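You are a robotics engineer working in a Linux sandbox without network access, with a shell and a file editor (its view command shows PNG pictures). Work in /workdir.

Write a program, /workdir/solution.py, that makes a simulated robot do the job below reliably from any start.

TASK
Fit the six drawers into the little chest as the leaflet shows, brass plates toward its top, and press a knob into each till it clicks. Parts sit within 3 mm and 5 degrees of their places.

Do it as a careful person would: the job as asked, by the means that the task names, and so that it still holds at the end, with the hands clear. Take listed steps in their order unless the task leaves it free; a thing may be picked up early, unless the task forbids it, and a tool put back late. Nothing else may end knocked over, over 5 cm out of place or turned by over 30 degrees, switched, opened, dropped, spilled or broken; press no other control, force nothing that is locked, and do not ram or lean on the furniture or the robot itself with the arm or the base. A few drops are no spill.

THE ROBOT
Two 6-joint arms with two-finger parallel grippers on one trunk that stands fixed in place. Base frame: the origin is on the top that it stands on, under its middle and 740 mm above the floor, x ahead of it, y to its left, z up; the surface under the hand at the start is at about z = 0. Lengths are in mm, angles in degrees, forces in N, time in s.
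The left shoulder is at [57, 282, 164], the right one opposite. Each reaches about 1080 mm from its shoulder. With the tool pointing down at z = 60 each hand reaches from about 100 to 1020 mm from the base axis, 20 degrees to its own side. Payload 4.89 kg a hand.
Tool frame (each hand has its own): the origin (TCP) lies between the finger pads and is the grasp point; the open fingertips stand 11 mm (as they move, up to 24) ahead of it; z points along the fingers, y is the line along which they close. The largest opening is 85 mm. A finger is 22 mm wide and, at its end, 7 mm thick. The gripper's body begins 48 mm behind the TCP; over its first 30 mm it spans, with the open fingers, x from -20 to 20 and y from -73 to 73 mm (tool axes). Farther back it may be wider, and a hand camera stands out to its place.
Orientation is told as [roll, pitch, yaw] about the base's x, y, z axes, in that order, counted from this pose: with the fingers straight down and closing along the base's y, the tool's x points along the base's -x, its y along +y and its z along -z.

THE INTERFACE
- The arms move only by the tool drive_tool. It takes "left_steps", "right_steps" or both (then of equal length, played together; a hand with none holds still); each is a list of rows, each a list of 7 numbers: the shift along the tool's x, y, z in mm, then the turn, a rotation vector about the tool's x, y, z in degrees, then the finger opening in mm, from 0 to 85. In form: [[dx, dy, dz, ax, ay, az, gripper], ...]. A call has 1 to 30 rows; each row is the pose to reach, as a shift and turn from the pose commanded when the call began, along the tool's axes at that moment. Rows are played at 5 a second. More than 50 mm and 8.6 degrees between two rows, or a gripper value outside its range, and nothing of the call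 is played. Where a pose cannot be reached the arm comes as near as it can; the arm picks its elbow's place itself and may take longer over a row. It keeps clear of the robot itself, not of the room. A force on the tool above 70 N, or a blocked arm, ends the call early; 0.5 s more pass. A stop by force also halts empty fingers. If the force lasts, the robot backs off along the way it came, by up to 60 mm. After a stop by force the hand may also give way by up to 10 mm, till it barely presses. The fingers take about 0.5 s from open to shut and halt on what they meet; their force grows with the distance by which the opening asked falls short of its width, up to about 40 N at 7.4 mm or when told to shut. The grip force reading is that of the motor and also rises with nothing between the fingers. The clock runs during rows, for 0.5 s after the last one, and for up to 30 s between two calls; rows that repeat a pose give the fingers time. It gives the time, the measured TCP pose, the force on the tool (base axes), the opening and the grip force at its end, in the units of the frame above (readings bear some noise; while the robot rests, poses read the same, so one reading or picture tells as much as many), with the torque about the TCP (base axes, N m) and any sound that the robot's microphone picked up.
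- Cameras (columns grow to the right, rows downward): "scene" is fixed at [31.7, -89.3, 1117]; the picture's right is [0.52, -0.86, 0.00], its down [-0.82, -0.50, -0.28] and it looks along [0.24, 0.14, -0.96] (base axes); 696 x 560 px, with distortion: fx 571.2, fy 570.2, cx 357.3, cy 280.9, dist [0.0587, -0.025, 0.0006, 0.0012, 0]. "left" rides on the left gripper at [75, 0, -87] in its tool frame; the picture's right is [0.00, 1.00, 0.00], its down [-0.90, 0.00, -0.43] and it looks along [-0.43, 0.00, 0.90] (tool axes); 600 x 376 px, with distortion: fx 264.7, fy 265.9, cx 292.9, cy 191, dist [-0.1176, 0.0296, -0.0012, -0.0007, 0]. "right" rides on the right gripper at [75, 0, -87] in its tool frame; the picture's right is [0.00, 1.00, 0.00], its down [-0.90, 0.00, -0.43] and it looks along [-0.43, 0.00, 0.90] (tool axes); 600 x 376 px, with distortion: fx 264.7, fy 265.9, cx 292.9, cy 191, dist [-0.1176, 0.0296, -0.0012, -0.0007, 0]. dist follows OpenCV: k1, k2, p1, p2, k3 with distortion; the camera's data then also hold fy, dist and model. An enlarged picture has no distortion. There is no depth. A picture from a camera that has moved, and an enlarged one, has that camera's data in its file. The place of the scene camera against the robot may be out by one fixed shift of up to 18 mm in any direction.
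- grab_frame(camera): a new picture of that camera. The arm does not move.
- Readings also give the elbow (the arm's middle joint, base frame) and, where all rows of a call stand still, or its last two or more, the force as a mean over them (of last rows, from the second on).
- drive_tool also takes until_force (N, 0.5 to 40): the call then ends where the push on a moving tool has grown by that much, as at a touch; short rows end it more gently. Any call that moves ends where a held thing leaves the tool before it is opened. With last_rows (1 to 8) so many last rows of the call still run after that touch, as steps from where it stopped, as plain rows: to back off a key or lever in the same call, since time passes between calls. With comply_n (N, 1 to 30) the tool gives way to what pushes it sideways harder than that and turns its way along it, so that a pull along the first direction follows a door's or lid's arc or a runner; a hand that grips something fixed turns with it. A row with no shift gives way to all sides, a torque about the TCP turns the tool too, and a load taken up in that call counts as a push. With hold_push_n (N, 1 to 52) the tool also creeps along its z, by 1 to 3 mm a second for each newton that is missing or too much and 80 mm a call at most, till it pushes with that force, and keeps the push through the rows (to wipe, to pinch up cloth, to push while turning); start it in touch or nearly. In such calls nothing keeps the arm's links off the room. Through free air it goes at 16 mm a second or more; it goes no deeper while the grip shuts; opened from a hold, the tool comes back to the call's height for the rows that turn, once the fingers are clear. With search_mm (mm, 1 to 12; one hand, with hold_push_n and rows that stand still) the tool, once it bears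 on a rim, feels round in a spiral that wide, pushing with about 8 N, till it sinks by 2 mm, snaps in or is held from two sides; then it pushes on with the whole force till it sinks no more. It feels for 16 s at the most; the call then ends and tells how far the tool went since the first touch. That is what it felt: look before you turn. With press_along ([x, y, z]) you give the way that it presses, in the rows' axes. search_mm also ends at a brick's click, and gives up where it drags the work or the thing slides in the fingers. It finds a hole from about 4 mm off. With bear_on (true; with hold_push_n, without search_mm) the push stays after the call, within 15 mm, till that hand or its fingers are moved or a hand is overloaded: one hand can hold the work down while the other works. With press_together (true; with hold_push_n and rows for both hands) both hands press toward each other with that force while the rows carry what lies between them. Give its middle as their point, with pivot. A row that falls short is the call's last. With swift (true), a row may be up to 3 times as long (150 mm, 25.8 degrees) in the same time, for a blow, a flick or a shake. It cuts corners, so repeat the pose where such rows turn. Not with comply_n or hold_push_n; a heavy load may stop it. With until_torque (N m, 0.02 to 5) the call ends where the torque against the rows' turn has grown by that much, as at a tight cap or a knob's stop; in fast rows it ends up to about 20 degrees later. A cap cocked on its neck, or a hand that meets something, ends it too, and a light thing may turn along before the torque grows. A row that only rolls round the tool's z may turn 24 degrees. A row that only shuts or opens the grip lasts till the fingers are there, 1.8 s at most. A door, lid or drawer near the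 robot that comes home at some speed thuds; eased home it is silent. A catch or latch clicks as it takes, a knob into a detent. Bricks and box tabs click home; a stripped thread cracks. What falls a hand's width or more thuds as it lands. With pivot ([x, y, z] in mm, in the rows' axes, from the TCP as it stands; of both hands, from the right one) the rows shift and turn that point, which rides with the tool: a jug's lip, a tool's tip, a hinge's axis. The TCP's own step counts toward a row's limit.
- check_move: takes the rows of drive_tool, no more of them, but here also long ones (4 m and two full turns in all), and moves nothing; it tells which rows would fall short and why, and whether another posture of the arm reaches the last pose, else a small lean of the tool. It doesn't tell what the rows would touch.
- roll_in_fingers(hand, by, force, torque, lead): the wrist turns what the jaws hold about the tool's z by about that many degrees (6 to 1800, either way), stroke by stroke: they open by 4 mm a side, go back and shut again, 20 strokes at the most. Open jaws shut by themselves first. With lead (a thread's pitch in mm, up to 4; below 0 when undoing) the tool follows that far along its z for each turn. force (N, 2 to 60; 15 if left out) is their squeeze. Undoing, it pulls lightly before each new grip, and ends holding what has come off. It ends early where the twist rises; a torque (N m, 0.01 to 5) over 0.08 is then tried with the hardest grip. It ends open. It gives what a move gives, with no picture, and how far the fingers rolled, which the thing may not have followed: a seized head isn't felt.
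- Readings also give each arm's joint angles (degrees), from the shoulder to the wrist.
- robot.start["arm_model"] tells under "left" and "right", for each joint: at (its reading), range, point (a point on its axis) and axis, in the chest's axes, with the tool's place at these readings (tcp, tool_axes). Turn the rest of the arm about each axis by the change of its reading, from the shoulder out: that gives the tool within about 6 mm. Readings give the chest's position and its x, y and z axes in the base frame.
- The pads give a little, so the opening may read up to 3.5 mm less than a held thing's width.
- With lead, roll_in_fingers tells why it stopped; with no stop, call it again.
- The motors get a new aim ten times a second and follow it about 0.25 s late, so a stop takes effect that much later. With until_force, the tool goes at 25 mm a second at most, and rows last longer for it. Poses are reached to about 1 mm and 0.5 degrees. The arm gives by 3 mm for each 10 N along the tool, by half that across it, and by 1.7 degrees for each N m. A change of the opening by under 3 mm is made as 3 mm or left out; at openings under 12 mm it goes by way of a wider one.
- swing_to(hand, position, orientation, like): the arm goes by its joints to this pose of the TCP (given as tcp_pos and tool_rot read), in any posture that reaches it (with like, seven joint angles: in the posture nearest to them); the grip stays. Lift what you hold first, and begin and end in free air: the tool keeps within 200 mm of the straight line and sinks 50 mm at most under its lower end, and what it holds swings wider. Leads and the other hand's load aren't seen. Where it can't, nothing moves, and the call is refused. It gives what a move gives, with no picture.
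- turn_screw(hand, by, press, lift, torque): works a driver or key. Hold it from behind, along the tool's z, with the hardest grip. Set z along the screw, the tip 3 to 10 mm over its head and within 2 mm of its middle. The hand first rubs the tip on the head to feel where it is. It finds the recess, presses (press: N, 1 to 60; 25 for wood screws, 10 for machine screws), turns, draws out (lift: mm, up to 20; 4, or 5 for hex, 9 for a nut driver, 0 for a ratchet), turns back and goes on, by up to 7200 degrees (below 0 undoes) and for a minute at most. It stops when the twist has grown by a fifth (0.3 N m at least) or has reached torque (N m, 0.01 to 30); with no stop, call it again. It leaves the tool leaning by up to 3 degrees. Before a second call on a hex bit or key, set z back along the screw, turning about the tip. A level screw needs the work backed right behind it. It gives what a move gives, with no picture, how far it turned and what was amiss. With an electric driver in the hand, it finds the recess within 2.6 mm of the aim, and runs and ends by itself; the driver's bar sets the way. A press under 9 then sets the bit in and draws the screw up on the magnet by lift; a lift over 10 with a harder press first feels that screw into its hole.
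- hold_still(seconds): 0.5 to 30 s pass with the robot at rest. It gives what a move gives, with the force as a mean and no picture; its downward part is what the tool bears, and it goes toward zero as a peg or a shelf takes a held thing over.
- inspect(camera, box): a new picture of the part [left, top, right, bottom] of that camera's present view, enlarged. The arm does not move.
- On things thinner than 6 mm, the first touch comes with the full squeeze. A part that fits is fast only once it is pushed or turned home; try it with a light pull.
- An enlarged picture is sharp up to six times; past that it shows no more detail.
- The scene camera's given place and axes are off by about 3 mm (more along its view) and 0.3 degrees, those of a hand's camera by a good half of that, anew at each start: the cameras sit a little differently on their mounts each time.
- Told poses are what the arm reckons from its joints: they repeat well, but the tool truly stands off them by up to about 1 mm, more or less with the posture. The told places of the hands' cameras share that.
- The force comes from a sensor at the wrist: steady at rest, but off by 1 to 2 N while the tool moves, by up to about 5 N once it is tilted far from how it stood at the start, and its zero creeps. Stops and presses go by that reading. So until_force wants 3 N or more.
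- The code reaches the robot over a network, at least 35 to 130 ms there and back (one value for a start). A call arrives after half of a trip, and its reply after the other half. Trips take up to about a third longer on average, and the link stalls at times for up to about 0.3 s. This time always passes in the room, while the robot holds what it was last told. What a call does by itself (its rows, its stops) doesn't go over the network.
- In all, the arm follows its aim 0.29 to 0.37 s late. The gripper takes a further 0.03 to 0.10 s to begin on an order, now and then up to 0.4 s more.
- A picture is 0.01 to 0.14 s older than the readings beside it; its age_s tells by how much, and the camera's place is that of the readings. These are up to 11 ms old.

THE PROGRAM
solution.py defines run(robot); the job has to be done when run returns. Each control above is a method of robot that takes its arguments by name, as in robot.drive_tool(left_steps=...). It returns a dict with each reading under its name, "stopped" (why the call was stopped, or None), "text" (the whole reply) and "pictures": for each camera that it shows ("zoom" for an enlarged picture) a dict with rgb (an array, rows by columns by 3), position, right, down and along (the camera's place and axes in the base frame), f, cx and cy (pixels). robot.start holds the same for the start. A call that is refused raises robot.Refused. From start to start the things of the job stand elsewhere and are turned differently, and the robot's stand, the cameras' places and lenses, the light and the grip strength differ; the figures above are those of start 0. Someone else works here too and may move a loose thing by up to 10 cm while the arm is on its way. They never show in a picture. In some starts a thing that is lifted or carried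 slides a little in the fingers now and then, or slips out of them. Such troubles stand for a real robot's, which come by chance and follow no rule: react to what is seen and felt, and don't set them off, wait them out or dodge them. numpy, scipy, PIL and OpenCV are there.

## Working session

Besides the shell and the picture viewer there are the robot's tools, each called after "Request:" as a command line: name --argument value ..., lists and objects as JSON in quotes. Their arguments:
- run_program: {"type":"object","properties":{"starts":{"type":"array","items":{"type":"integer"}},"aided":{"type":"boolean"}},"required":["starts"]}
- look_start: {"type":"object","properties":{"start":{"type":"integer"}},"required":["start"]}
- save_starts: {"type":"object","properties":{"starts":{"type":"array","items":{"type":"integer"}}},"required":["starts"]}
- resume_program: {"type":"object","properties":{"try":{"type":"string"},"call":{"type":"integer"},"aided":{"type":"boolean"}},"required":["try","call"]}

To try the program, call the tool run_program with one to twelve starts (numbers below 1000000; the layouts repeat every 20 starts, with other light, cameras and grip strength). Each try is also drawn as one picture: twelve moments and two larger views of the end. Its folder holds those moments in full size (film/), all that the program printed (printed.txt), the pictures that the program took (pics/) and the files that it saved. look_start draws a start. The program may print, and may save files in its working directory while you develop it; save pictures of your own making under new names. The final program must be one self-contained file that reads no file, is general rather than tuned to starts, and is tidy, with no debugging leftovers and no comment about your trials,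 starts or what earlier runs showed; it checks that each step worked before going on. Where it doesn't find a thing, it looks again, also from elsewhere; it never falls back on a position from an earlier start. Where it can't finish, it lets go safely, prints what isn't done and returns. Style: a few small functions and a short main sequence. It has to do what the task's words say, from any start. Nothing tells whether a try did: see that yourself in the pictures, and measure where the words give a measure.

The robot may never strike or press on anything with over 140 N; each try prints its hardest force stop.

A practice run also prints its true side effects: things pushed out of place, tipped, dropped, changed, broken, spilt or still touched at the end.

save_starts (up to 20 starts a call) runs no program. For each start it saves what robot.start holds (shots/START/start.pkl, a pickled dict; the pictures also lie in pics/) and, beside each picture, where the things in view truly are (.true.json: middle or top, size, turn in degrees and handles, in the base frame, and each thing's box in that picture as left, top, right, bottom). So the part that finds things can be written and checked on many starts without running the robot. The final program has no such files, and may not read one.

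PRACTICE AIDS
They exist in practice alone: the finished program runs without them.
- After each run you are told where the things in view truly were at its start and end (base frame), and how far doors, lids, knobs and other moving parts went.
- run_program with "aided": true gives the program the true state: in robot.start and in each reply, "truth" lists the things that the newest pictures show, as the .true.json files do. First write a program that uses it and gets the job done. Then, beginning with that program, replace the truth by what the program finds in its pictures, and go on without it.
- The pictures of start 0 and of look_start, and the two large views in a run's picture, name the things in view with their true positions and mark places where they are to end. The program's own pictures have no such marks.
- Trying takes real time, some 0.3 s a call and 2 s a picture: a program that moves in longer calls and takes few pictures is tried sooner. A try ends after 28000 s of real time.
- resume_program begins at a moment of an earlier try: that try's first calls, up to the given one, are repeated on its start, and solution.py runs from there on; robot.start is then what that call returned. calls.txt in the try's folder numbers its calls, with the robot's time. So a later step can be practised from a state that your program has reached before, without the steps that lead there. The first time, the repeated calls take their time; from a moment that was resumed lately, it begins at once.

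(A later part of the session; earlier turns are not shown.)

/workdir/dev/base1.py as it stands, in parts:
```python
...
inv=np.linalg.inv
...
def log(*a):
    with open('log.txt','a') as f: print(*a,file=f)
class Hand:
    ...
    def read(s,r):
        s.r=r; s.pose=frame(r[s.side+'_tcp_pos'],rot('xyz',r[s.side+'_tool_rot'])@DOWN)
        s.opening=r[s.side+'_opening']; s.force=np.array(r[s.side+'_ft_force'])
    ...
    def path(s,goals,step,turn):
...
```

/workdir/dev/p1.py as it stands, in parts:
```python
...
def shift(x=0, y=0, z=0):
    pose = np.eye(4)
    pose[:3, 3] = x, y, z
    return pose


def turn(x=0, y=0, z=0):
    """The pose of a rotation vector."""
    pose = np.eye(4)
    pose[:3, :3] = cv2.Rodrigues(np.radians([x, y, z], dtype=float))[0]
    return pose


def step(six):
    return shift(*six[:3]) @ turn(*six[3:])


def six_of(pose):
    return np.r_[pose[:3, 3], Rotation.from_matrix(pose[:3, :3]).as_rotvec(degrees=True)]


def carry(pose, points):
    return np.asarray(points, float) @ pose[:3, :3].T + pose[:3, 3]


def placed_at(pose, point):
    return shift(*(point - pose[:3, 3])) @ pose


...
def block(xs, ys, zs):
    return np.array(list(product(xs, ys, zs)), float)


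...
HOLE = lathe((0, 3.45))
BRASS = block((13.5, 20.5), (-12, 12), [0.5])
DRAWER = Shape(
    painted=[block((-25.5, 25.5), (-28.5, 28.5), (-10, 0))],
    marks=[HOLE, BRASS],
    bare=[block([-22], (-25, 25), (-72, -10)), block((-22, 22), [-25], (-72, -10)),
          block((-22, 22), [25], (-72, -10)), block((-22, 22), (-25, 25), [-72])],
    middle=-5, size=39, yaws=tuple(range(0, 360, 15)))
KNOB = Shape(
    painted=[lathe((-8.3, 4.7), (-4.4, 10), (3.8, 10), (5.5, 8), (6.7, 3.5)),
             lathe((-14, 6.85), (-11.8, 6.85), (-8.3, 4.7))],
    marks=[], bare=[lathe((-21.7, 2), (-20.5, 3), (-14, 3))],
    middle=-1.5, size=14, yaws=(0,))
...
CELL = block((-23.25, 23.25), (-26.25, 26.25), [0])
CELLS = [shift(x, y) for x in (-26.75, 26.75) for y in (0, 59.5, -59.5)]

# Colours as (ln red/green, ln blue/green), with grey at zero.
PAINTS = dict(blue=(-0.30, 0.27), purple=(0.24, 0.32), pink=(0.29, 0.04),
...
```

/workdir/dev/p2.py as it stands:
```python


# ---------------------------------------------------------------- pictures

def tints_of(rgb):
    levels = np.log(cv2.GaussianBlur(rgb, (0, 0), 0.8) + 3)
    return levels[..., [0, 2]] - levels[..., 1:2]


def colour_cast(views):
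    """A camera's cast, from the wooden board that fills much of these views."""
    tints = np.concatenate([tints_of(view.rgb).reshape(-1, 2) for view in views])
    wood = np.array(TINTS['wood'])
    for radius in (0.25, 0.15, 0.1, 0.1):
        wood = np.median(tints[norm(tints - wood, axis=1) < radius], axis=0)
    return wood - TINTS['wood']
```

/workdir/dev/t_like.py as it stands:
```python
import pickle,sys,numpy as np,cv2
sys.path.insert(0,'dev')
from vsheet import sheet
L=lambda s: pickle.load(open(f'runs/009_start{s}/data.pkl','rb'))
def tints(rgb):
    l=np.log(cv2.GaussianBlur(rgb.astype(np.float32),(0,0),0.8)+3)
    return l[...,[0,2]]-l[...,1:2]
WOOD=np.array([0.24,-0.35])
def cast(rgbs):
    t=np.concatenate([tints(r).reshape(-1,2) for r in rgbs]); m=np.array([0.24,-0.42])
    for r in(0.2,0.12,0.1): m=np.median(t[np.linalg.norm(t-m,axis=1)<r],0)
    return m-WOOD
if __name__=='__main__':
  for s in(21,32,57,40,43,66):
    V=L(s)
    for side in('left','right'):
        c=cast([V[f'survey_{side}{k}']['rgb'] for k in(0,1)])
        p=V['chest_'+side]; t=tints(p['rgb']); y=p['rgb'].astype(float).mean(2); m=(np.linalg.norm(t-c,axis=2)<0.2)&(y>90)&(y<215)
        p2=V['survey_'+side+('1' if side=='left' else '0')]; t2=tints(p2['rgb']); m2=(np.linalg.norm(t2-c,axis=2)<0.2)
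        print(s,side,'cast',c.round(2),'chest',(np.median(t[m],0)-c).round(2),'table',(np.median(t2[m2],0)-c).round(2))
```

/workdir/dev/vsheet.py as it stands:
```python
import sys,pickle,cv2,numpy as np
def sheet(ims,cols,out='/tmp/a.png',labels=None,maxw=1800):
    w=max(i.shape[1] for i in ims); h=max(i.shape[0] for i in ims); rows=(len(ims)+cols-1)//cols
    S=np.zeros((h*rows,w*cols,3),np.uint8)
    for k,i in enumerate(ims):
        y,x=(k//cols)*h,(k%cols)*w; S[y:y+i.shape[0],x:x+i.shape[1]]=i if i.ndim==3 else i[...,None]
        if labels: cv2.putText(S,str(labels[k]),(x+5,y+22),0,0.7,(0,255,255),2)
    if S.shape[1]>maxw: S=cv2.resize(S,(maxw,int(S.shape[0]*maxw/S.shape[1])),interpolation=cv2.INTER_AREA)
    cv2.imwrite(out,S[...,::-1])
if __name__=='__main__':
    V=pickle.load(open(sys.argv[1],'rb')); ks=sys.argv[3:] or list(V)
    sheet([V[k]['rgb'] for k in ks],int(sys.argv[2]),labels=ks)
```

View /tmp/a.png

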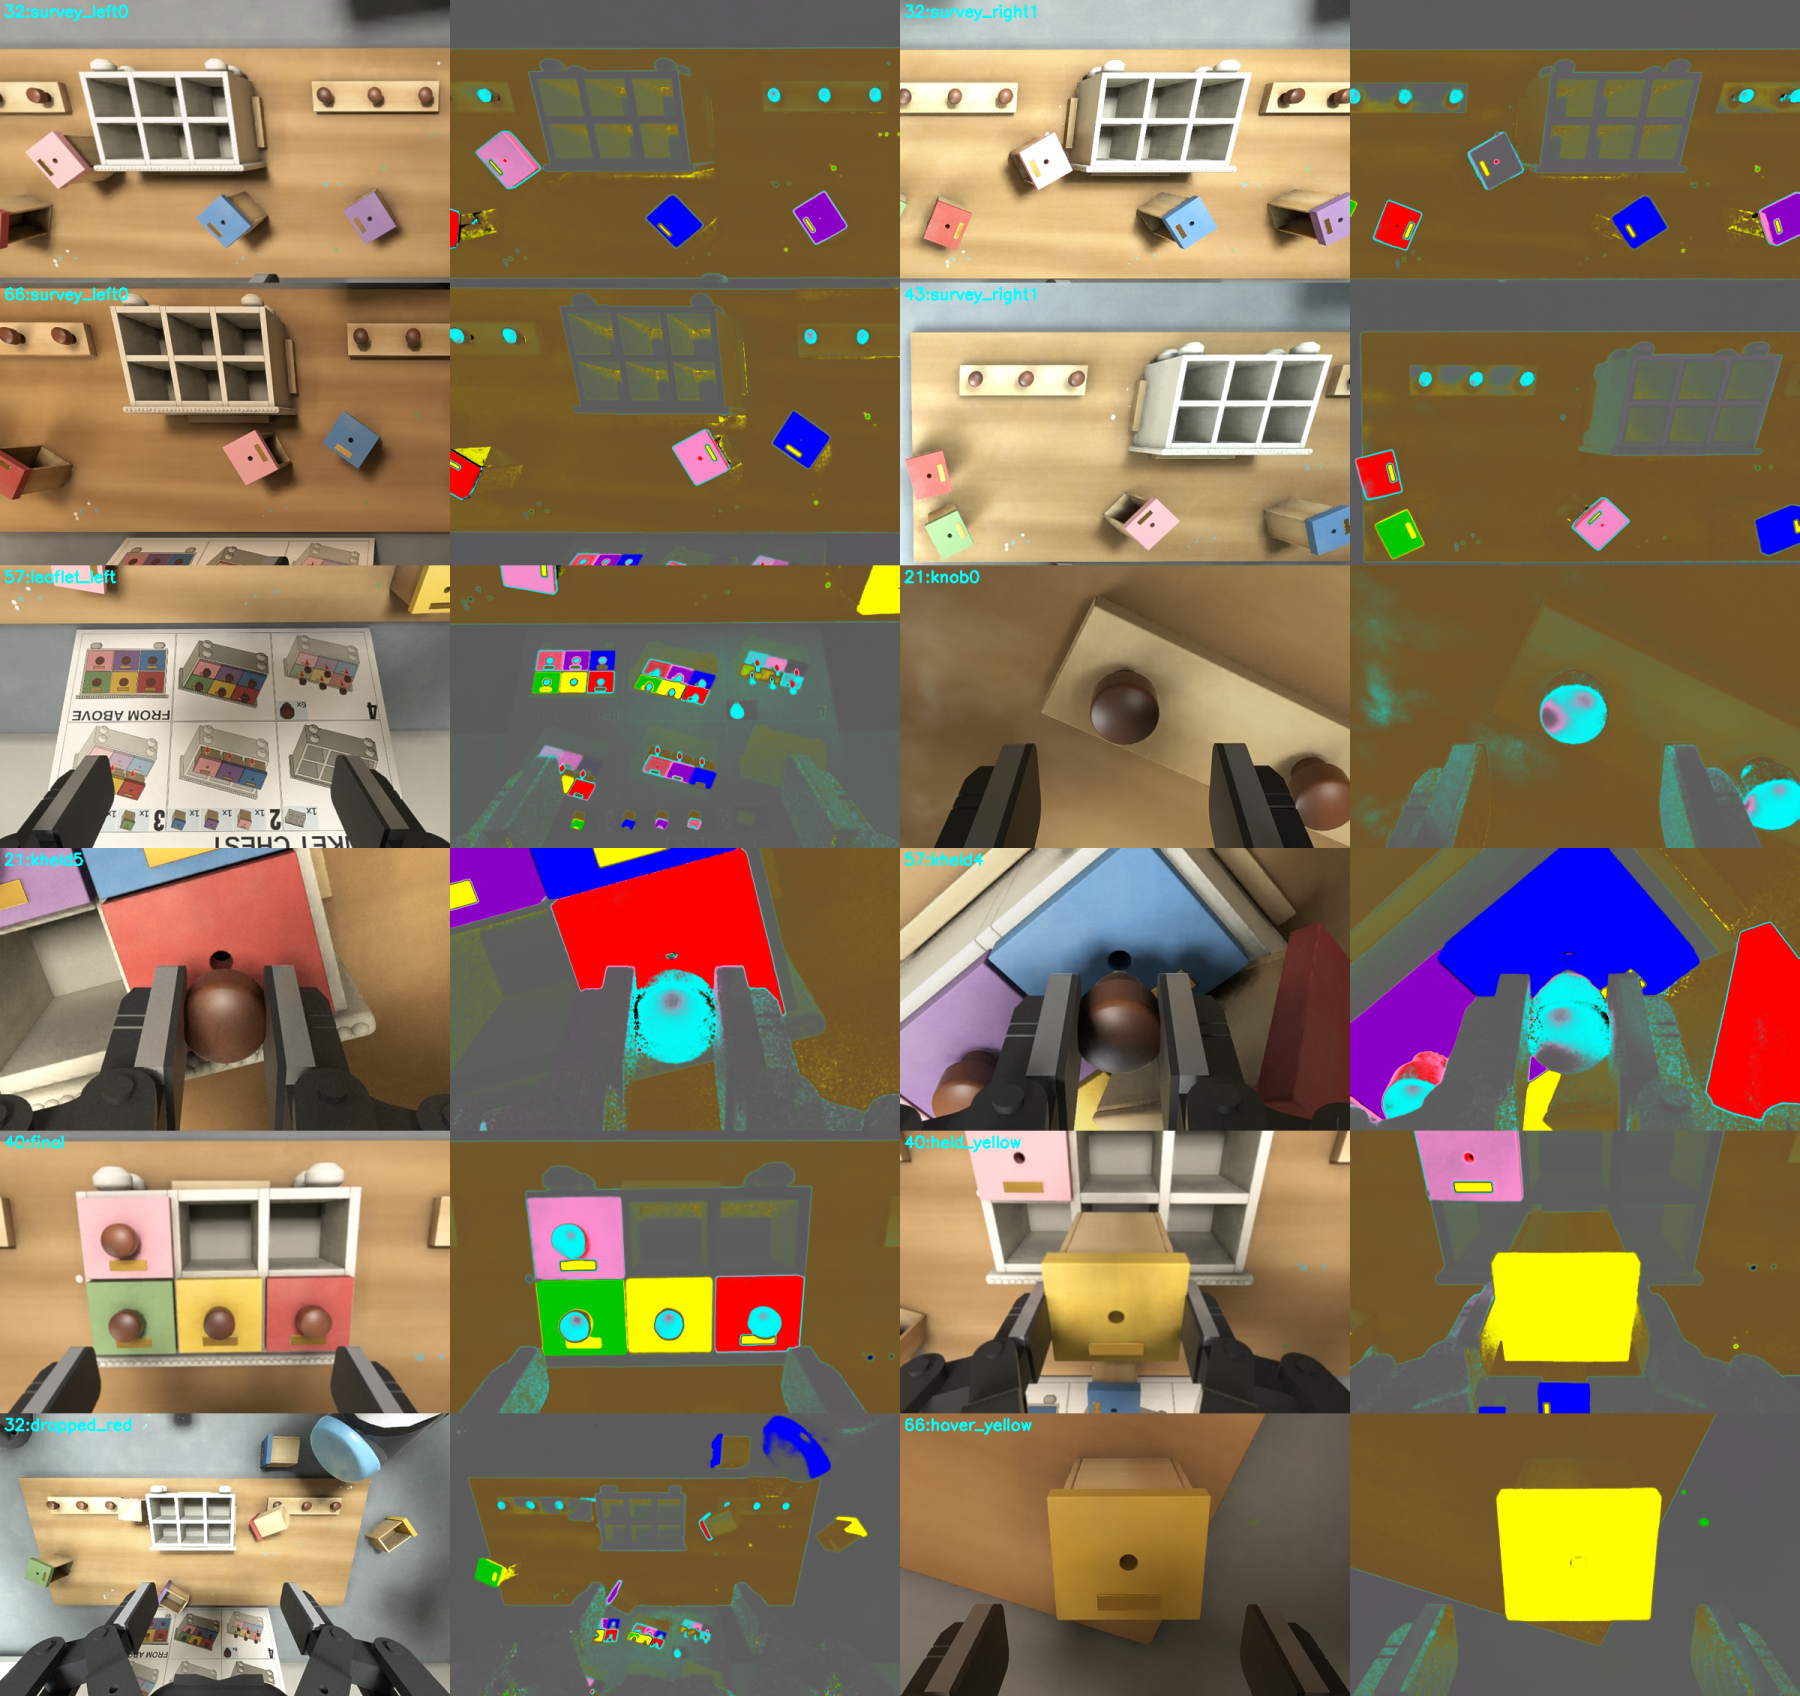

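```bash
cd /workdir && cat > dev/t_tone.py <<'E'
import pickle,sys
sys.path.insert(0,'dev')
exec(open('dev/p1.py').read()+open('dev/p2.py').read())
from t_like import cast,L
np.set_printoptions(precision=2,suppress=True,linewidth=200)
# same surface points seen in pictures of different exposure: median colour of the bare board per brightness bin
for s in(21,32,57,40,43,66):
    V=L(s)
    for side in('left','right'):
        c=cast([V[f'survey_{side}{k}']['rgb'] for k in(0,1)]); px=[]
        for k,p in V.items():
            if p['side']!=side: continue
            r=cv2.GaussianBlur(p['rgb'].astype(np.float32),(0,0),2)[::4,::4].reshape(-1,3)
            l=np.log(r+1); t=l[:,[0,2]]-l[:,1:2]-c; a=np.degrees(np.arctan2(t[:,1],t[:,0]))
            px.append(np.c_[r,t][(a<-45)&(a>-68)&(norm(t,axis=1)>0.2)])
        px=np.concatenate(px); out=[]
        for lo,hi in((10,25),(25,40),(40,60),(60,90),(90,120),(120,150),(150,180),(180,205),(205,230)):
            m=(px[:,1]>lo)&(px[:,1]<hi); out.append('%.2f,%.2f'%tuple(np.median(px[m,3:],0)) if m.sum()>300 else '    -     ')
        print(s,side[0],' '.join(out))
E
python3 dev/t_tone.py
```

```text
21 l 0.18,-0.28 0.17,-0.23 0.28,-0.46 0.26,-0.42 0.26,-0.37 0.24,-0.36 0.22,-0.35 0.19,-0.31 0.13,-0.23
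21 r 0.16,-0.23 0.19,-0.26 0.28,-0.41 0.27,-0.37 0.24,-0.36 0.23,-0.35 0.14,-0.22 0.12,-0.21     -     
32 l 0.14,-0.22 0.19,-0.24 0.25,-0.40 0.29,-0.43 0.28,-0.39 0.25,-0.37 0.24,-0.35 0.22,-0.32 0.18,-0.30
32 r 0.14,-0.20 0.19,-0.24 0.20,-0.26 0.28,-0.40 0.27,-0.38 0.25,-0.38 0.25,-0.36 0.24,-0.35 0.20,-0.33
57 l 0.19,-0.27 0.18,-0.22 0.22,-0.35 0.27,-0.41 0.26,-0.38 0.25,-0.36 0.24,-0.34 0.22,-0.32 0.17,-0.28
57 r 0.14,-0.25 0.15,-0.20 0.21,-0.30 0.26,-0.38 0.26,-0.37 0.24,-0.36 0.24,-0.35 0.22,-0.33 0.16,-0.27
40 l 0.18,-0.24 0.18,-0.24 0.27,-0.45 0.26,-0.40 0.25,-0.36 0.23,-0.35 0.22,-0.33 0.21,-0.30 0.13,-0.23
40 r 0.22,-0.27 0.18,-0.22 0.23,-0.35 0.28,-0.40 0.26,-0.35 0.24,-0.36 0.23,-0.35 0.19,-0.28 0.13,-0.22
43 l 0.17,-0.23 0.22,-0.32 0.27,-0.40 0.27,-0.38 0.26,-0.37 0.24,-0.36 0.21,-0.31 0.17,-0.25 0.13,-0.22
43 r     -      0.17,-0.20 0.16,-0.20 0.26,-0.35 0.27,-0.37 0.25,-0.38 0.24,-0.35 0.23,-0.33 0.20,-0.31
66 l 0.17,-0.25 0.20,-0.28 0.27,-0.45 0.26,-0.38 0.25,-0.36 0.22,-0.35 0.18,-0.30 0.14,-0.24 0.10,-0.21
66 r 0.23,-0.33 0.19,-0.24 0.26,-0.38 0.27,-0.37 0.27,-0.36 0.24,-0.36 0.22,-0.34 0.16,-0.25 0.13,-0.22
```

```bash
cd /workdir && ls /tmp/cols.pkl && cat > dev/t_tone2.py <<'E'
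import pickle,numpy as np
np.set_printoptions(precision=2,suppress=True,linewidth=200)
rows=pickle.load(open('/tmp/cols.pkl','rb'))
for a,b,c in((3,0,270),(2,0.1,270),(2,0.15,270),(2,0.25,270),(2,0.4,290),(6,0.25,270),(2,0.15,260)):
    f=lambda v:(lambda l:l[[0,2]]-l[1])(np.log(v+a)-b*np.log(c-v))
    cams={}
    for st,side,k,n,v in rows:
        if n=='board' and k.startswith('survey'): cams.setdefault((st,side),[]).append(f(v))
    cams={k:np.median(v,0) for k,v in cams.items()}
    D={}
    for st,side,k,n,v in rows: D.setdefault(n,[]).append(f(v)-cams[st,side])
    g=np.median(D['table'],0); print((a,b,c),'raw board',np.mean(list(cams.values()),0))
    out=[]
    for n,v in D.items():
        v=np.array(v)-g; m=np.median(v,0); l=np.linalg.norm(m)
        if l<0.01: out.append(f'{n} sd {v.std(0)}'); continue
        al=v@m/l**2; x=v@[-m[1],m[0]]/l
        out.append(f'{n}{m} al[{np.percentile(al,1):.2f},{np.percentile(al,99):.2f}] x{x.std():.3f}')
    print('   '+'; '.join(out))
E
python3 dev/t_tone2.py
```

```text
/tmp/cols.pkl
(3, 0, 270) raw board [ 0.23 -0.4 ]
   blue[-0.3   0.27] al[0.83,1.08] x0.010; purple[0.23 0.31] al[0.93,1.08] x0.011; pink[0.28 0.03] al[0.24,1.22] x0.012; knob[ 0.38 -0.2 ] al[0.64,1.29] x0.042; rack[ 0.15 -0.25] al[0.46,1.18] x0.016; rim[ 0.02 -0.01] al[-2.14,3.27] x0.029; board[ 0.23 -0.34] al[0.87,1.06] x0.012; yellow[ 0.18 -0.78] al[0.71,1.12] x0.033; table sd [0.01 0.01]; red[ 0.71 -0.08] al[0.79,1.11] x0.013; green[-0.14 -0.34] al[0.88,1.10] x0.016
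(2, 0.1, 270) raw board [ 0.26 -0.43]
   blue[-0.32  0.3 ] al[0.91,1.05] x0.018; purple[0.26 0.34] al[0.91,1.05] x0.011; pink[0.38 0.04] al[0.25,1.20] x0.014; knob[ 0.41 -0.21] al[0.63,1.25] x0.042; rack[ 0.2 -0.3] al[0.62,1.09] x0.026; rim[ 0.04 -0.05] al[-1.06,1.95] x0.043; board[ 0.27 -0.37] al[0.93,1.09] x0.015; yellow[ 0.24 -0.87] al[0.77,1.07] x0.044; table sd [0.01 0.02]; red[ 0.81 -0.08] al[0.96,1.06] x0.014; green[-0.16 -0.39] al[0.94,1.21] x0.024
(2, 0.15, 270) raw board [ 0.28 -0.45]
   blue[-0.33  0.32] al[0.90,1.14] x0.023; purple[0.28 0.36] al[0.87,1.05] x0.012; pink[0.42 0.04] al[0.25,1.27] x0.017; knob[ 0.42 -0.21] al[0.63,1.27] x0.042; rack[ 0.21 -0.32] al[0.70,1.10] x0.034; rim[ 0.05 -0.06] al[-0.89,2.03] x0.049; board[ 0.29 -0.39] al[0.92,1.12] x0.017; yellow[ 0.26 -0.91] al[0.80,1.05] x0.055; table sd [0.01 0.02]; red[ 0.85 -0.08] al[0.95,1.11] x0.015; green[-0.17 -0.41] al[0.94,1.37] x0.031
(2, 0.25, 270) raw board [ 0.31 -0.48]
   blue[-0.36  0.35] al[0.88,1.34] x0.036; purple[0.3  0.39] al[0.80,1.08] x0.016; pink[0.52 0.04] al[0.23,1.37] x0.027; knob[ 0.45 -0.22] al[0.63,1.27] x0.044; rack[ 0.24 -0.36] al[0.77,1.19] x0.052; rim[ 0.06 -0.09] al[-0.79,2.36] x0.058; board[ 0.32 -0.42] al[0.88,1.15] x0.021; yellow[ 0.31 -1.  ] al[0.83,1.08] x0.078; table sd [0.02 0.02]; red[ 0.93 -0.09] al[0.91,1.21] x0.021; green[-0.2  -0.45] al[0.92,1.66] x0.046
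(2, 0.4, 290) raw board [ 0.34 -0.51]
   blue[-0.38  0.39] al[0.85,1.31] x0.036; purple[0.32 0.42] al[0.75,1.11] x0.019; pink[0.54 0.04] al[0.22,1.31] x0.036; knob[ 0.47 -0.22] al[0.62,1.28] x0.047; rack[ 0.26 -0.39] al[0.64,1.16] x0.052; rim[ 0.07 -0.1 ] al[-0.77,2.05] x0.062; board[ 0.34 -0.45] al[0.84,1.15] x0.023; yellow[ 0.33 -1.05] al[0.85,1.09] x0.083; table sd [0.02 0.03]; red[ 1.   -0.09] al[0.88,1.19] x0.025; green[-0.22 -0.49] al[0.88,1.52] x0.047
(6, 0.25, 270) raw board [ 0.31 -0.47]
   blue[-0.35  0.35] al[0.86,1.36] x0.037; purple[0.3  0.38] al[0.76,1.09] x0.016; pink[0.51 0.03] al[0.22,1.38] x0.029; knob[ 0.43 -0.2 ] al[0.63,1.28] x0.042; rack[ 0.24 -0.35] al[0.77,1.21] x0.052; rim[ 0.06 -0.09] al[-0.79,2.40] x0.057; board[ 0.31 -0.41] al[0.85,1.15] x0.021; yellow[ 0.3  -0.96] al[0.84,1.10] x0.078; table sd [0.02 0.02]; red[ 0.91 -0.08] al[0.89,1.23] x0.021; green[-0.2  -0.44] al[0.90,1.67] x0.047
(2, 0.15, 260) raw board [ 0.29 -0.45]
   blue[-0.34  0.33] al[0.90,1.30] x0.036; purple[0.28 0.36] al[0.86,1.05] x0.013; pink[0.46 0.04] al[0.25,1.46] x0.019; knob[ 0.43 -0.21] al[0.63,1.27] x0.042; rack[ 0.22 -0.33] al[0.84,1.27] x0.046; rim[ 0.06 -0.09] al[-0.80,2.42] x0.055; board[ 0.29 -0.39] al[0.92,1.14] x0.019; yellow[ 0.28 -0.92] al[0.81,1.07] x0.071; table sd [0.02 0.02]; red[ 0.87 -0.08] al[0.94,1.23] x0.018; green[-0.18 -0.42] al[0.94,1.66] x0.043
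```

```bash
cd /workdir && python3 - <<'E'
s=open('dev/p1.py').read()
i=s.index('# Colours as')
s=s[:i]+'''# Colours as (log red/green, log blue/green), with grey at zero.
PAINTS = dict(blue=(-0.32, 0.30), purple=(0.26, 0.34), pink=(0.36, 0.04),
              red=(0.81, -0.08), yellow=(0.24, -0.88), green=(-0.16, -0.39))
TINTS = dict(PAINTS, knob=(0.42, -0.21), wood=(0.27, -0.38))
'''
open('dev/p1.py','w').write(s)
E
cat > dev/p2.py <<'E'


# ---------------------------------------------------------------- pictures

def tints_of(rgb):
    rgb = cv2.GaussianBlur(rgb, (0, 0), 0.8)
    levels = np.log(rgb + 2) - 0.1 * np.log(270 - rgb)      # undoes the fading of bright tones
    return levels[..., [0, 2]] - levels[..., 1:2]


def colour_cast(views):
    """A camera's cast, from the wooden board that fills much of these views."""
    tints = np.concatenate([tints_of(view.rgb).reshape(-1, 2) for view in views])
    wood = np.array(TINTS['wood'])
    for radius in (0.25, 0.15, 0.1, 0.1):
        wood = np.median(tints[norm(tints - wood, axis=1) < radius], axis=0)
    return wood - TINTS['wood']


def fill(mask, pixels, value):
    hull = cv2.convexHull(np.rint(np.clip(pixels, -9999, 9999) * 16).astype(np.int32))
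    cv2.fillConvexPoly(mask, hull, value, cv2.LINE_8, 4)


def sample(image, pixels):
    flat = pixels.reshape(len(pixels), -1, 2).astype(np.float32)
    values = cv2.remap(image, flat, None, cv2.INTER_LINEAR, borderMode=cv2.BORDER_REPLICATE)
    return values.reshape(pixels.shape[:-1] + image.shape[2:])


@dataclass(eq=False)
class View:
    """An undistorted picture, its camera, and the convex pieces that stand in front of the scene."""
    rgb: np.ndarray
    camera: np.ndarray
    focal: float
    centre: np.ndarray
    cast: np.ndarray
    blockers: list

    def project(self, points):
        local = (points - self.camera[:3, 3]) @ self.camera[:3, :3]
        return self.centre + self.focal * local[..., :2] / np.maximum(local[..., 2:], 1)

    def ray(self, pixel):
        way = self.camera[:3, :3] @ np.r_[(pixel - self.centre) / self.focal, 1]
        return way / norm(way)

    def at_height(self, pixel, z):
        way = self.ray(pixel)
        return self.camera[:3, 3] + way * (z - self.camera[2, 3]) / way[2]

    def scale(self, point):
        """Pixels for each mm at this point."""
        return self.focal / ((point - self.camera[:3, 3]) @ self.camera[:3, 2])

    def around(self, point, half, size=96):
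        """A small square cut-out that reaches `half` mm from the point."""
        zoom = size / (2 * half * self.scale(point))
        offset = size / 2 - zoom * self.project(point)
        rgb = cv2.GaussianBlur(self.rgb, (0, 0), max(0.3, 0.4 / zoom))
        rgb = cv2.warpAffine(rgb, np.c_[zoom * np.eye(2), offset], (size, size))
        return View(rgb, self.camera, zoom * self.focal, zoom * self.centre + offset, self.cast, self.blockers)

    @cached_property
    def free(self):
        """1 where the scene is seen."""
        mask = (self.rgb.max(axis=2) > 0).astype(np.float32)
        for piece in self.blockers:
            fill(mask, self.project(piece), 0)
        return mask

    @cached_property
    def shade(self):
        return -np.log(cv2.GaussianBlur(self.rgb.mean(axis=2), (0, 0), 0.8) + 4)

    @cached_property
    def shares(self):
        """For each known colour, how likely it is that a pixel has it."""
        tints = tints_of(self.rgb) - np.float32(self.cast)
        cost = dict(grey=(norm(tints - np.float32([0.02, -0.03]), axis=2) / 0.075) ** 2)
        for name, (red, blue) in TINTS.items():
            strength = np.hypot(red, blue)
            along = tints @ np.float32([red, blue]) / strength ** 2
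            across = tints @ np.float32([-blue, red]) / strength
            slack = dict(pink=0.3, knob=0.3, wood=0.35).get(name, 0.2)
            cost[name] = (across / (0.045 + 0.04 * strength)) ** 2 + ((along - 1) / slack) ** 2
        odds = {name: np.exp(-value / 2).astype(np.float32) for name, value in cost.items()}
        total = sum(odds.values()) + 0.002
        return {name: value / total * self.free for name, value in odds.items()}

    def blobs(self, colour):
        """(pixel, area) of the patches of this colour."""
        mask = cv2.morphologyEx(np.uint8(self.shares[colour] > 0.5), cv2.MORPH_OPEN, np.ones((3, 3)))
        _, _, stats, pixels = cv2.connectedComponentsWithStats(mask)
        return list(zip(pixels[1:], stats[1:, cv2.CC_STAT_AREA]))


# ---------------------------------------------------------------- poses from edges

def outline(view, pose, piece, spacing=6):
    """Points on the outline of a convex piece, and their outward normals in the picture."""
    pixels = view.project(carry(pose, piece))
    ring = cv2.convexHull(np.float32(pixels), returnPoints=False)[:, 0]
    ring = np.r_[ring, ring[0]]
    sides = np.diff(pixels[ring], axis=0)
    run = np.r_[0, np.cumsum(norm(sides, axis=1) + 1e-6)]
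    count = int(np.clip(run[-1] / spacing, 12, 120))
    at = (np.arange(count) + 0.5) * run[-1] / count
    along = sides[np.searchsorted(run, at) - 1]
    normals = along[:, ::-1] * [1, -1] / (norm(along, axis=1, keepdims=True) + 1e-6)
    return np.stack([np.interp(at, run, piece[ring, axis]) for axis in range(3)], axis=1), normals


def nearest_edges(view, pixels, normals, reach, cue):
    """The best edge within reach along each normal, and its weight. The cue is higher on its inside."""
    steps = np.arange(-reach - 4, reach + 4.1, 0.5)
    lines = pixels[:, None] + normals[:, None] * steps[:, None]
    band = lines[:, :, None] + (normals[:, ::-1] * [1, -1])[:, None, None] * np.arange(-2, 3)[:, None]
    slope = norm(gaussian_filter1d(np.sqrt(sample(view.rgb, band).mean(axis=2) + 2), 2, axis=1, order=1), axis=2)
    merit = slope * (slope >= np.roll(slope, 1, 1)) * (slope >= np.roll(slope, -1, 1)) * (abs(steps) <= reach)
    if cue is not None:
        level = sample(cue, band).mean(axis=2)
        merit *= np.clip(2 * (np.roll(level, 6, 1) - np.roll(level, -6, 1)), 0, 1)
    rows = np.arange(len(pixels))
    best = np.clip((merit * np.exp(-(steps / reach) ** 2 / 2)).argmax(axis=1), 1, len(steps) - 2)
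    before, peak, after = (slope[rows, best + k] for k in (-1, 0, 1))
    offset = steps[best] + np.clip(0.25 * (after - before) / (2 * peak - before - after + 1e-9), -0.5, 0.5)
    return pixels + normals * offset[:, None], np.clip(merit[rows, best] / 0.08 - 0.25, 0, 1)


def match_edges(view, pose, features, reach):
    """Model points, found edge points, normals and weights; each feature hides those after it."""
    free = cv2.erode(view.free, np.ones((5, 5)), borderValue=0)
    matches = []
    for piece, cue in features:
        points, normals = outline(view, pose, piece)
        pixels = view.project(carry(pose, points))
        seen = sample(free, pixels[:, None])[:, 0] > 0.99
        found, weights = nearest_edges(view, pixels, normals, max(2, reach * view.scale(pose[:3, 3])), cue)
        matches.append([values[seen] for values in (points, found, normals, weights)])
        fill(free, view.project(carry(pose, piece)), 0)
    return [np.concatenate(values) for values in zip(*matches)]


def fit_edges(views, features, pose_in, spread, reaches):
    """The changes, each within about its spread, that lay the features on the pictures' edges.

    pose_in(changes, view) gives the model's pose and features(view, pose) its (piece, cue) pairs.
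    Also returns the share of the outline that has an edge under it.
    """
    spread = np.array(spread, float)
    units = np.zeros(len(spread))

    def misses(units, view, points, found, normals):
        pose = pose_in(units * spread, view)
        return ((view.project(carry(pose, points)) - found) * normals).sum(axis=1) / view.scale(pose[:3, 3])

    for reach in reaches:
        poses = [pose_in(units * spread, view) for view in views]
        matches = [match_edges(view, pose, features(view, pose), reach) for view, pose in zip(views, poses)]
        slack = max(0.25, reach / 4)

        def residuals(units):
            errors = [misses(units, view, *match[:3]) / slack for view, match in zip(views, matches)]
            robust = [np.sign(e) * np.sqrt(np.log1p(e * e) * match[3] / 4) for e, match in zip(errors, matches)]
            return np.concatenate(robust + [units])

        units = least_squares(residuals, units, method='lm', max_nfev=150).x
    hits = np.concatenate([(abs(misses(units, view, *match[:3])) < 0.7) * (match[3] > 0.3)
                           for view, match in zip(views, matches)])
    return units * spread, hits.sum() / (len(hits) + 3)


def shape_of(colour):
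    return KNOB if colour == 'knob' else DRAWER


def from_front(view, pose):
    return (view.camera[:3, 3] - pose[:3, 3]) @ pose[:3, 2] > 0


def refine(views, colour, guess, spread=(4, 4, 4, 8, 8, 8), reaches=(4, 2, 1, 1), body=False):
    """A part's pose near the guess, from its edges. The spread is given along the guess's axes."""
    shape = shape_of(colour)

    def features(view, pose):
        if shape is KNOB:
            return [(piece, view.shade / 2 + view.shares[colour]) for piece in shape.painted]
        plate = [(shape.painted[0], view.shares[colour])]
        wood = [(np.concatenate(shape.bare), None)]
        if from_front(view, pose):
            return [(HOLE, view.shade), (BRASS, None)] + plate + wood * body
        return plate + wood * body

    change, share = fit_edges(views, features, lambda change, view: guess @ step(change), spread, reaches)
    return guess @ step(change), share


def refine_chest(views, guess, cells, spread, reaches=(3, 1.5, 1)):
    """The chest's pose near the guess from its open cells, and the correction of the camera's mount.

    The spread has six values for the chest and six for the mount.
    """
    def pose_in(change, view):
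        return view.camera @ inv(step(change[6:])) @ inv(view.camera) @ guess @ step(change[:6])

    def features(view, pose):
        return [(carry(cell, CELL), 2 * view.shade) for cell in cells]

    change, share = fit_edges(views, features, pose_in, spread, reaches)
    return guess @ step(change[:6]), step(change[6:]), share
E
cat > dev/off.py <<'E'
import pickle,sys,time
sys.path.insert(0,'/workdir/dev')
from vsheet import sheet
for f in('p1','p2','p3'):
    try: exec(open(f'/workdir/dev/{f}.py').read())
    except FileNotFoundError: pass
np.set_printoptions(precision=1,suppress=True,linewidth=200)
def tip(o): return 24-57+np.sqrt(57**2-(o/2-6.2)**2)
def fingers(o):
    t=tip(o); out=[]
    for s in(-1,1):
        out+=[block((-11,11),(s*o/2,s*(o/2+7.5)),(t-38,t)),block((-8,8),(s*(o/2+7),s*(o/2+15)),(t-38,t-7)),
              np.r_[block((-18,18),(s*(o/2),s*(o/2+26)),[t-42]),block((-20,20),(s*10,s*65),[-60])]]
    return out+[block((-35,35),(-45,45),(-90,-58))]
def mkview(p,cast=(0,0)):
    C=np.eye(4); C[:3,:3]=Rotation.from_matrix(np.c_[p['right'],p['down'],p['along']]).as_matrix(); C[:3,3]=p['position']
    v=View(p['rgb'].astype(np.float32),C,p['f'],np.array([p['cx'],p['cy']]),np.array(cast),[carry(p['tool'],b) for b in fingers(p['opening'])])
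    v.p=p; return v
def load(s):
    V=pickle.load(open('/workdir/runs/008_start2/data.pkl' if s==2 else f'/workdir/runs/009_start{s}/data.pkl','rb'))
    c={side:colour_cast([mkview(V[f'survey_{side}{k}']) for k in(0,1)]) for side in('left','right')}
    W={k:mkview(p,c[p['side']]) for k,p in V.items()}
    K=np.array([t['centre'] for k in V if k.startswith('survey') for t in V[k]['truth'] if 'knob' in t['name']]+[t['centre'] for t in pickle.load(open(f'/workdir/shots/{s%20}/start.pkl','rb'))['truth'] if 'knob' in t['name']])
    ch=[t['centre'] for t in pickle.load(open(f'/workdir/shots/{s%20}/start.pkl','rb'))['truth'] if 'board' in t['name']]
    return W,shift(ch[0][0]-75.5,ch[0][1],86)
def truepose(t):
    T=shift(*t['centre'])@turn(z=t['yaw']+90)
    return T@shift(z=36 if 'drawer' in t['name'] else 7.5)
def draw(v,items,gamma=0.75):
    im=(255*(v.rgb/255)**gamma).astype(np.uint8).copy(); im[v.free<0.5]//=2
    for pose,pieces,col in items:
        for pc in pieces:
            h=cv2.convexHull(np.rint(v.project(carry(pose,pc))*16).astype(np.int32)); cv2.polylines(im,[h],True,col,1,cv2.LINE_AA,4)
    return im
STARTS=(2,21,32,57,40,43,66)
E
cat > dev/t_edge.py <<'E'
exec(open('/workdir/dev/off.py').read())
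ims=[]
for s in STARTS:
    W,C=load(s)
    for side in('left','right'):
        t0=time.time(); ch,_,sh=refine_chest([W['chest_'+side]],C,CELLS,[4,4,4,0,0,2]+[0]*6,(4,2,1,1)); print(s,side,'chest',six_of(inv(C)@ch),round(sh,2),round(time.time()-t0,2))
    for c in PAINTS:
        if 'held_'+c not in W: continue
        v=W['held_'+c]; T=v.p['tool']; w=51 if v.p['opening']<54 else 57
        g=placed_at(np.eye(4),carry(T,[0,0,tip(w)-14])); d,sh=refine([v],c,g,(3,3,3,2,2,2),(4,2,1,1),True)
        tr=[t for t in v.p['truth'] if c in t['name']]
        print('   ',c,v.p['side'][0],w,six_of(inv(g)@d),round(sh,2),(carry(d,[0,0,-36])-tr[0]['centre'],tr[0]['tilt']) if tr else '')
        if c in('yellow','pink') : ims.append(draw(v,[(d,DRAWER.painted+DRAWER.marks+[np.concatenate(DRAWER.bare)],(0,255,0))]))
sheet(ims[:9],3)
E
python3 dev/t_edge.py
```

```text
Traceback (most recent call last):
  File "/workdir/dev/t_edge.py", line 4, in <module>
    W,C=load(s)
        ~~~~^^^
  File "<string>", line 23, in load
KeyError: 'truth'
```

View /tmp/a.png

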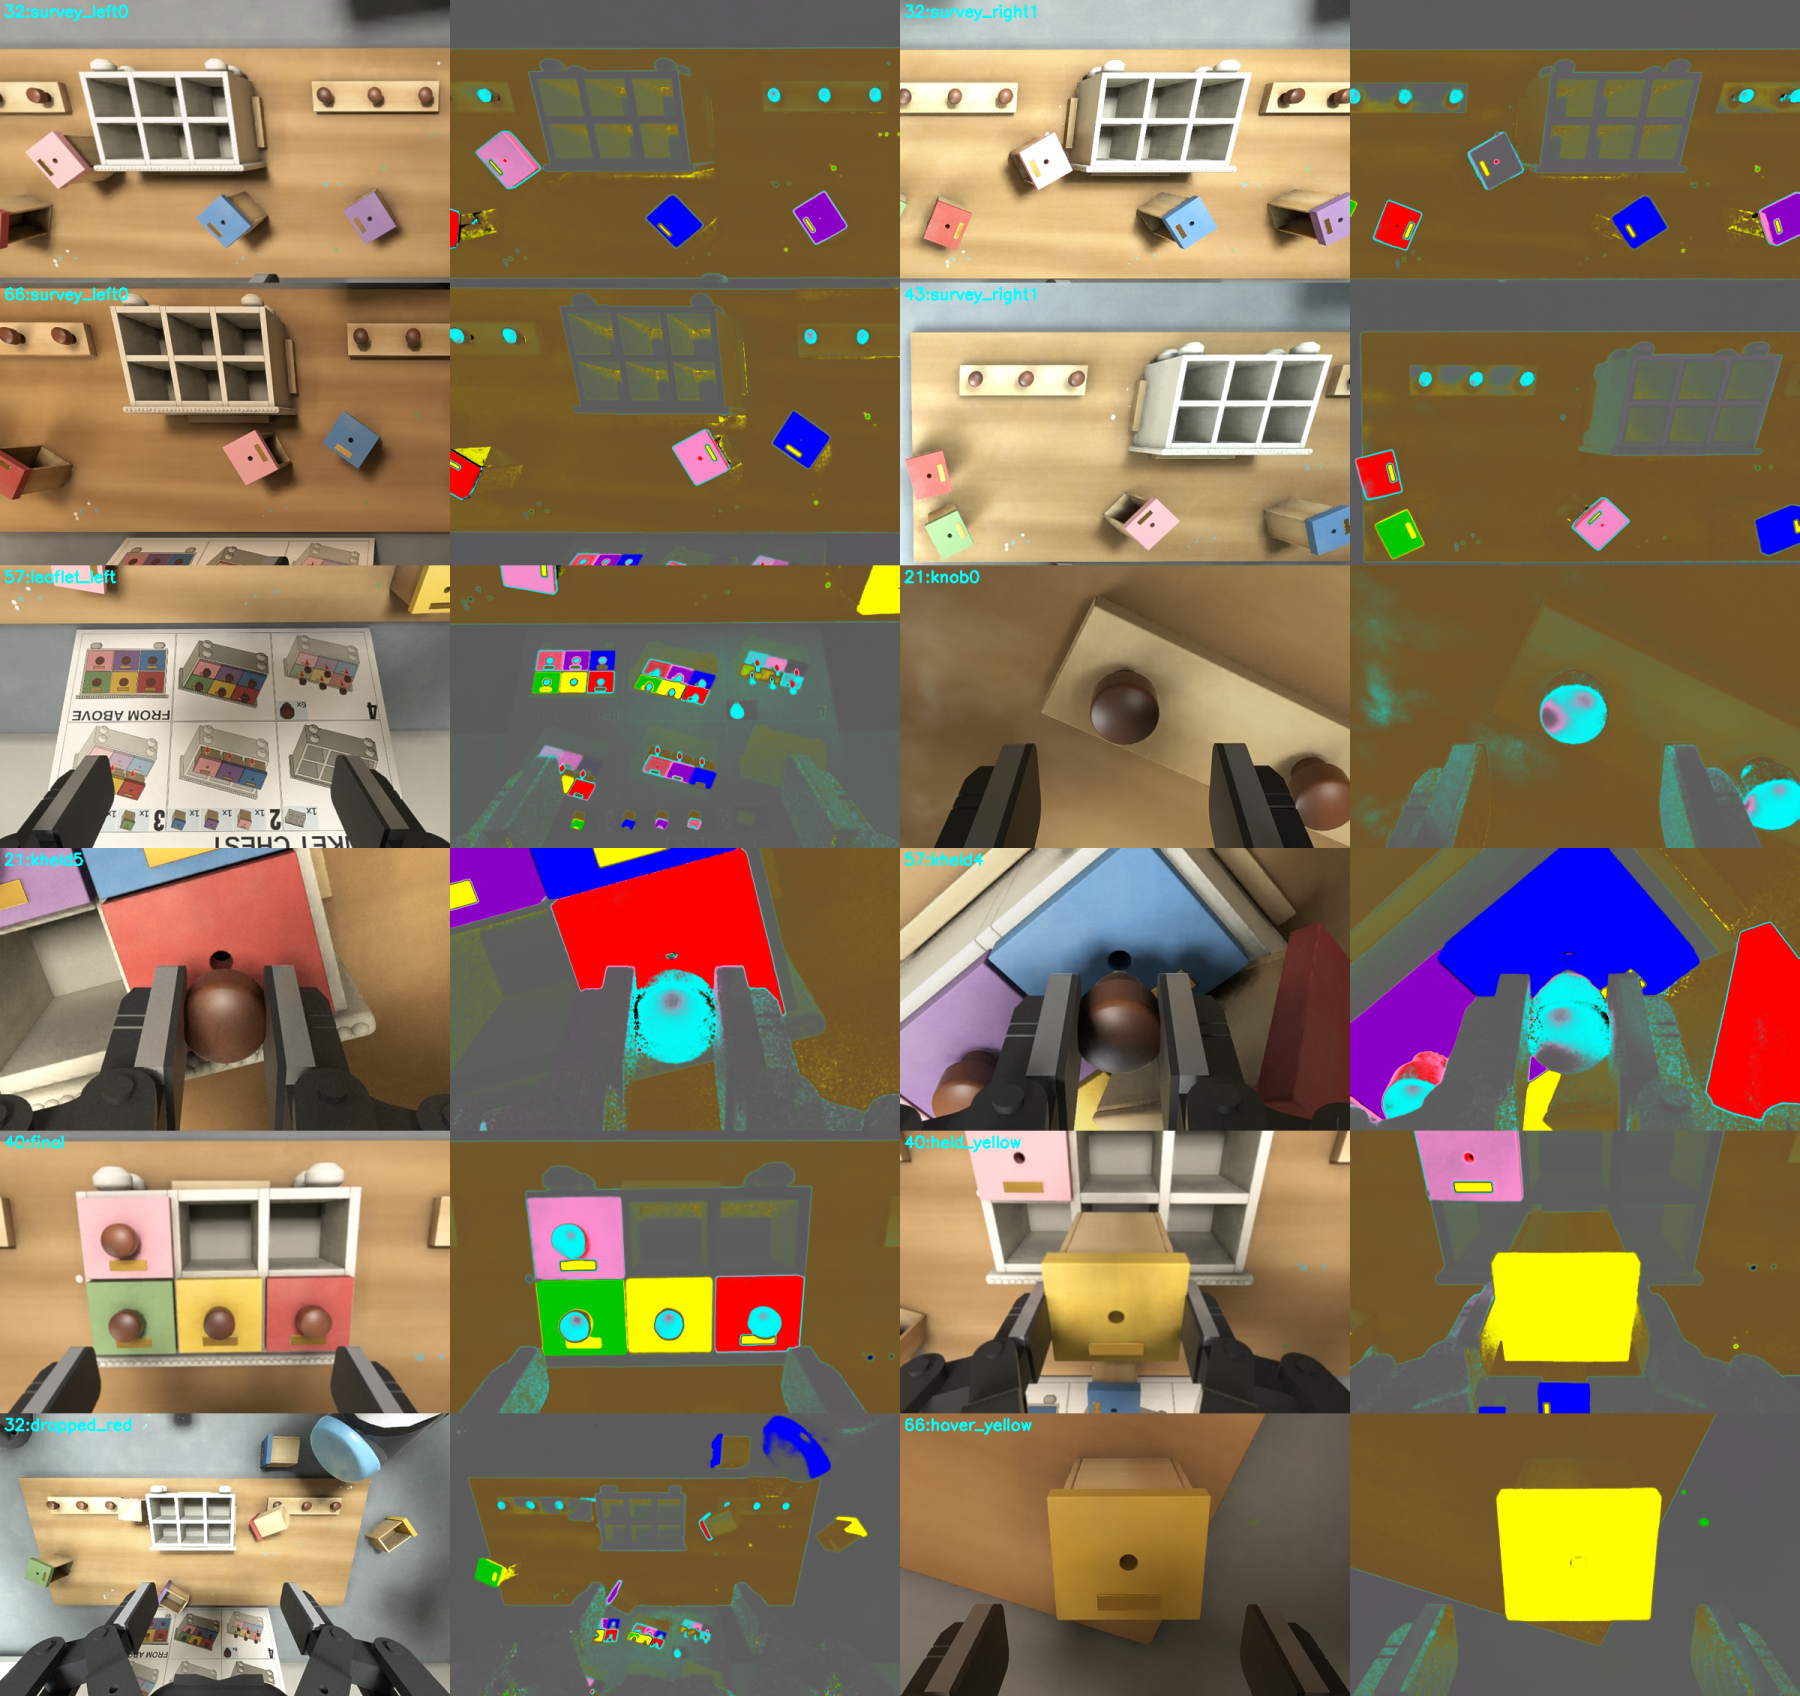

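```bash
cd /workdir && ls shots/1/pics && python3 - <<'E'
import re
s=open('dev/off.py').read()
a=s.index("    K=np.array([t['centre']"); b=s.index("    return W,shift")
s=s[:a]+"    ch=[t['centre'] for t in truth0(s) if 'board' in t['name']]\n"+s[b:]
s=s.replace("def load(s):","""def truth0(s):
    import json,glob
    out=[]
    for f in glob.glob(f'/workdir/shots/{s%20}/pics/*.true.json'):
        j=json.load(open(f)); out+=j if isinstance(j,list) else [v for x in j.values() if isinstance(x,list) for v in x]
    return out
def load(s):""")
open('dev/off.py','w').write(s)
E
python3 dev/t_edge.py
```

```text
000_left.json
000_left.png
000_left.true.json
000_right.json
000_right.png
000_right.true.json
000_scene.json
000_scene.png
000_scene.true.json
2 left chest [ 0.4 -2.1  0.9  0.   0.   0.1] 0.99 0.32
2 right chest [ 1.4  1.7 -1.5  0.   0.   0.1] 0.99 0.14
    blue l 51 [ 0.9 -1.9  2.2 -1.3  0.1 -0.2] 0.97 (array([ 1.5, -3.2,  1.9]), 0)
    purple l 51 [ 0.9 -1.8  2.2 -0.8 -0.1  0.3] 0.98 (array([ 2. , -3.3,  2.7]), 0)
    pink r 51 [-0.8  0.5  0.3 -0.4  0.1  0.1] 0.97 (array([-0.9,  0.6,  0.6]), 0)
    red r 57 [ 1.1  1.6  0.4  0.2  0.4 -0.1] 0.98 (array([0.4, 1.6, 0.3]), 0)
    yellow l 57 [-1.1 -0.9  1.8  0.1  0.8 -0. ] 0.98 (array([-1. , -2.1,  2.7]), 0)
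    green r 57 [1.4 1.6 0.2 0.1 0.8 0.3] 0.97 (array([0.5, 2.1, 0.6]), 0)
21 left chest [ 1.1 -0.1 -1.6  0.   0.   0.1] 0.99 0.17
21 right chest [ 0.7 -0.4 -2.2  0.   0.   0.1] 0.99 0.28
    blue r 51 [ 0.6  1.1 -0.4 -0.8 -0.1  0.2] 0.97 (array([ 1.1,  1. , -0.5]), 0)
    purple l 51 [ 0.6  1.   0.4 -1.2  0.2 -0.1] 0.97 (array([-0. ,  0.8,  0.6]), 0)
    pink r 51 [ 1.   0.9 -0.4 -0.8  0.1 -0.1] 0.96 (array([ 0.7,  1.3, -0.3]), 0)
    red r 57 [ 1.3 -0.5 -0.9  0.1  0.7 -0. ] 0.97 (array([-0.2, -0.5,  0.2]), 0)
    green r 57 [ 0.6 -0.5 -0.9  0.   0.3  0.5] 0.97 (array([ 0.1, -0. , -0.6]), 0)
32 left chest [-1.2 -2.8 -1.9  0.   0.   0.2] 0.99 0.17
32 right chest [ 1.4  0.3 -0.5  0.   0.   0.1] 0.99 0.16
    blue l 51 [ 2.7 -2.8 -0.9 -1.  -0.1  0.3] 0.97 (array([ 3.3, -3.1, -0.9]), 0)
    purple l 51 [-0.7 -2.  -2.1  1.2  0.3 -0.6] 0.13 (array([ -1.2, -29.9, -39.6]), 84)
    pink r 51 [ 0.8  0.2  0.5 -0.4 -0.2  0.1] 0.82 (array([ 0.5, -0.7,  1. ]), 0)
    green r 57 [ 1.   0.5 -2.6  0.1 -0.3 -0. ] 0.97 (array([-0.5,  0.4,  1.7]), 1)
57 left chest [ 1.3 -1.9 -0.4  0.   0.   0.1] 0.99 0.13
57 right chest [ 1.6 -0.7 -3.7  0.   0.  -0. ] 0.99 0.13
    blue l 51 [ 1.7  0.2  1.9 -0.5 -0.2  0.1] 0.98 (array([ 2. , -0.3,  1.8]), 0)
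    purple l 51 [-0.8  1.4  1.7  0.7  0.2 -0.2] 0.97 (array([-1. ,  1.3,  1.2]), 0)
    pink r 51 [-0.1  1.9 -1.7 -0.8 -0.  -0.1] 0.93 (array([ 0.3,  0.9, -1. ]), 0)
    red r 57 [ 1.3  0.3 -1.6 -0.4  1.   0.4] 0.97 (array([ 1.2, -0.8, -1.3]), 0)
    yellow l 57 [ 0.  -0.8  1.4 -0.4  0.7 -0.2] 0.98 (array([-0.4, -1. ,  1.8]), 0)
40 left chest [ 1.5 -4.2 -2.3  0.   0.   0.1] 0.99 0.17
40 right chest [-1.1  1.5  1.8  0.   0.  -0.1] 0.99 0.16
    pink r 51 [-0.9 -3.3  2.6 -0.5  0.3  0.1] 0.97 (array([-0.4, -3.7,  2.8]), 0)
    red r 57 [-2.6  1.   3.1 -0.1  0.8  0.4] 0.98 (array([-2.9,  1. ,  3.1]), 0)
    yellow l 57 [ 1.2 -3.9 -0.7 -0.2  0.7 -0. ] 0.98 (array([ 0.4, -3.1, -0.5]), 0)
    green r 57 [-2.2  1.3  2.8 -0.2  0.4  0.3] 0.98 (array([-2.8,  1.1,  3.6]), 0)
43 left chest [ 1.1 -1.6 -3.8  0.   0.   0.2] 0.99 0.12
43 right chest [0.2 0.2 2.6 0.  0.  0.1] 0.99 0.11
    blue l 51 [ 2.1  2.3 -1.5 -1.   0.1 -0.5] 0.97 (array([ 2.2,  1. , -1. ]), 0)
    pink r 51 [-0.1 -0.9  4.9 -0.6 -0.   0.5] 0.97 (array([-0.1, -1.5,  4.4]), 0)
    red r 57 [-0.9  0.2  3.6  0.   0.6  0.6] 0.96 (array([-1.4,  0. ,  3.7]), 0)
    yellow l 57 [ 1.8 -1.1 -1.8  0.   0.7  0.4] 0.94 (array([ 1.1, -1. , -1.4]), 0)
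    green r 57 [-2.2 -0.3  3.9  0.2  2.2 -0. ] 0.86 (array([-3.5,  0.5,  5.4]), 0)
66 left chest [-2.6  0.7 -2.5  0.   0.  -0. ] 0.99 0.16
66 right chest [ 3.3 -1.9 -2.4  0.   0.   0.1] 0.99 0.16
    blue l 51 [-1.6 -2.3 -2.  -1.1 -0.1 -0.2] 0.97 (array([-2.3, -3. , -1.6]), 0)
    purple l 51 [-0.1  3.1 -0.3  2.3  1.4  0.4] 0.38 (array([ -1.9, -20.3, -25.1]), 57)
    pink l 51 [-0.8  0.3  2.3 -0.2 -2.2 -1.6] 0.46 (array([  6.3, -16.6,  -9.7]), 31)
    red r 57 [ 1.7 -1.3  0.5  0.1  1.1 -0.1] 0.95 (array([ 2.2, -1.6, -0.1]), 0)
    yellow l 57 [-4.6  1.2 -1.3 -0.2  0.7 -0.7] 0.98 (array([-2.9,  1.4, -1.1]), 0)
    green r 57 [ 3.1 -1.5 -0.2 -0.2  0.7  0.1] 0.94 (array([ 2.2, -2. , -0.1]), 0)
```

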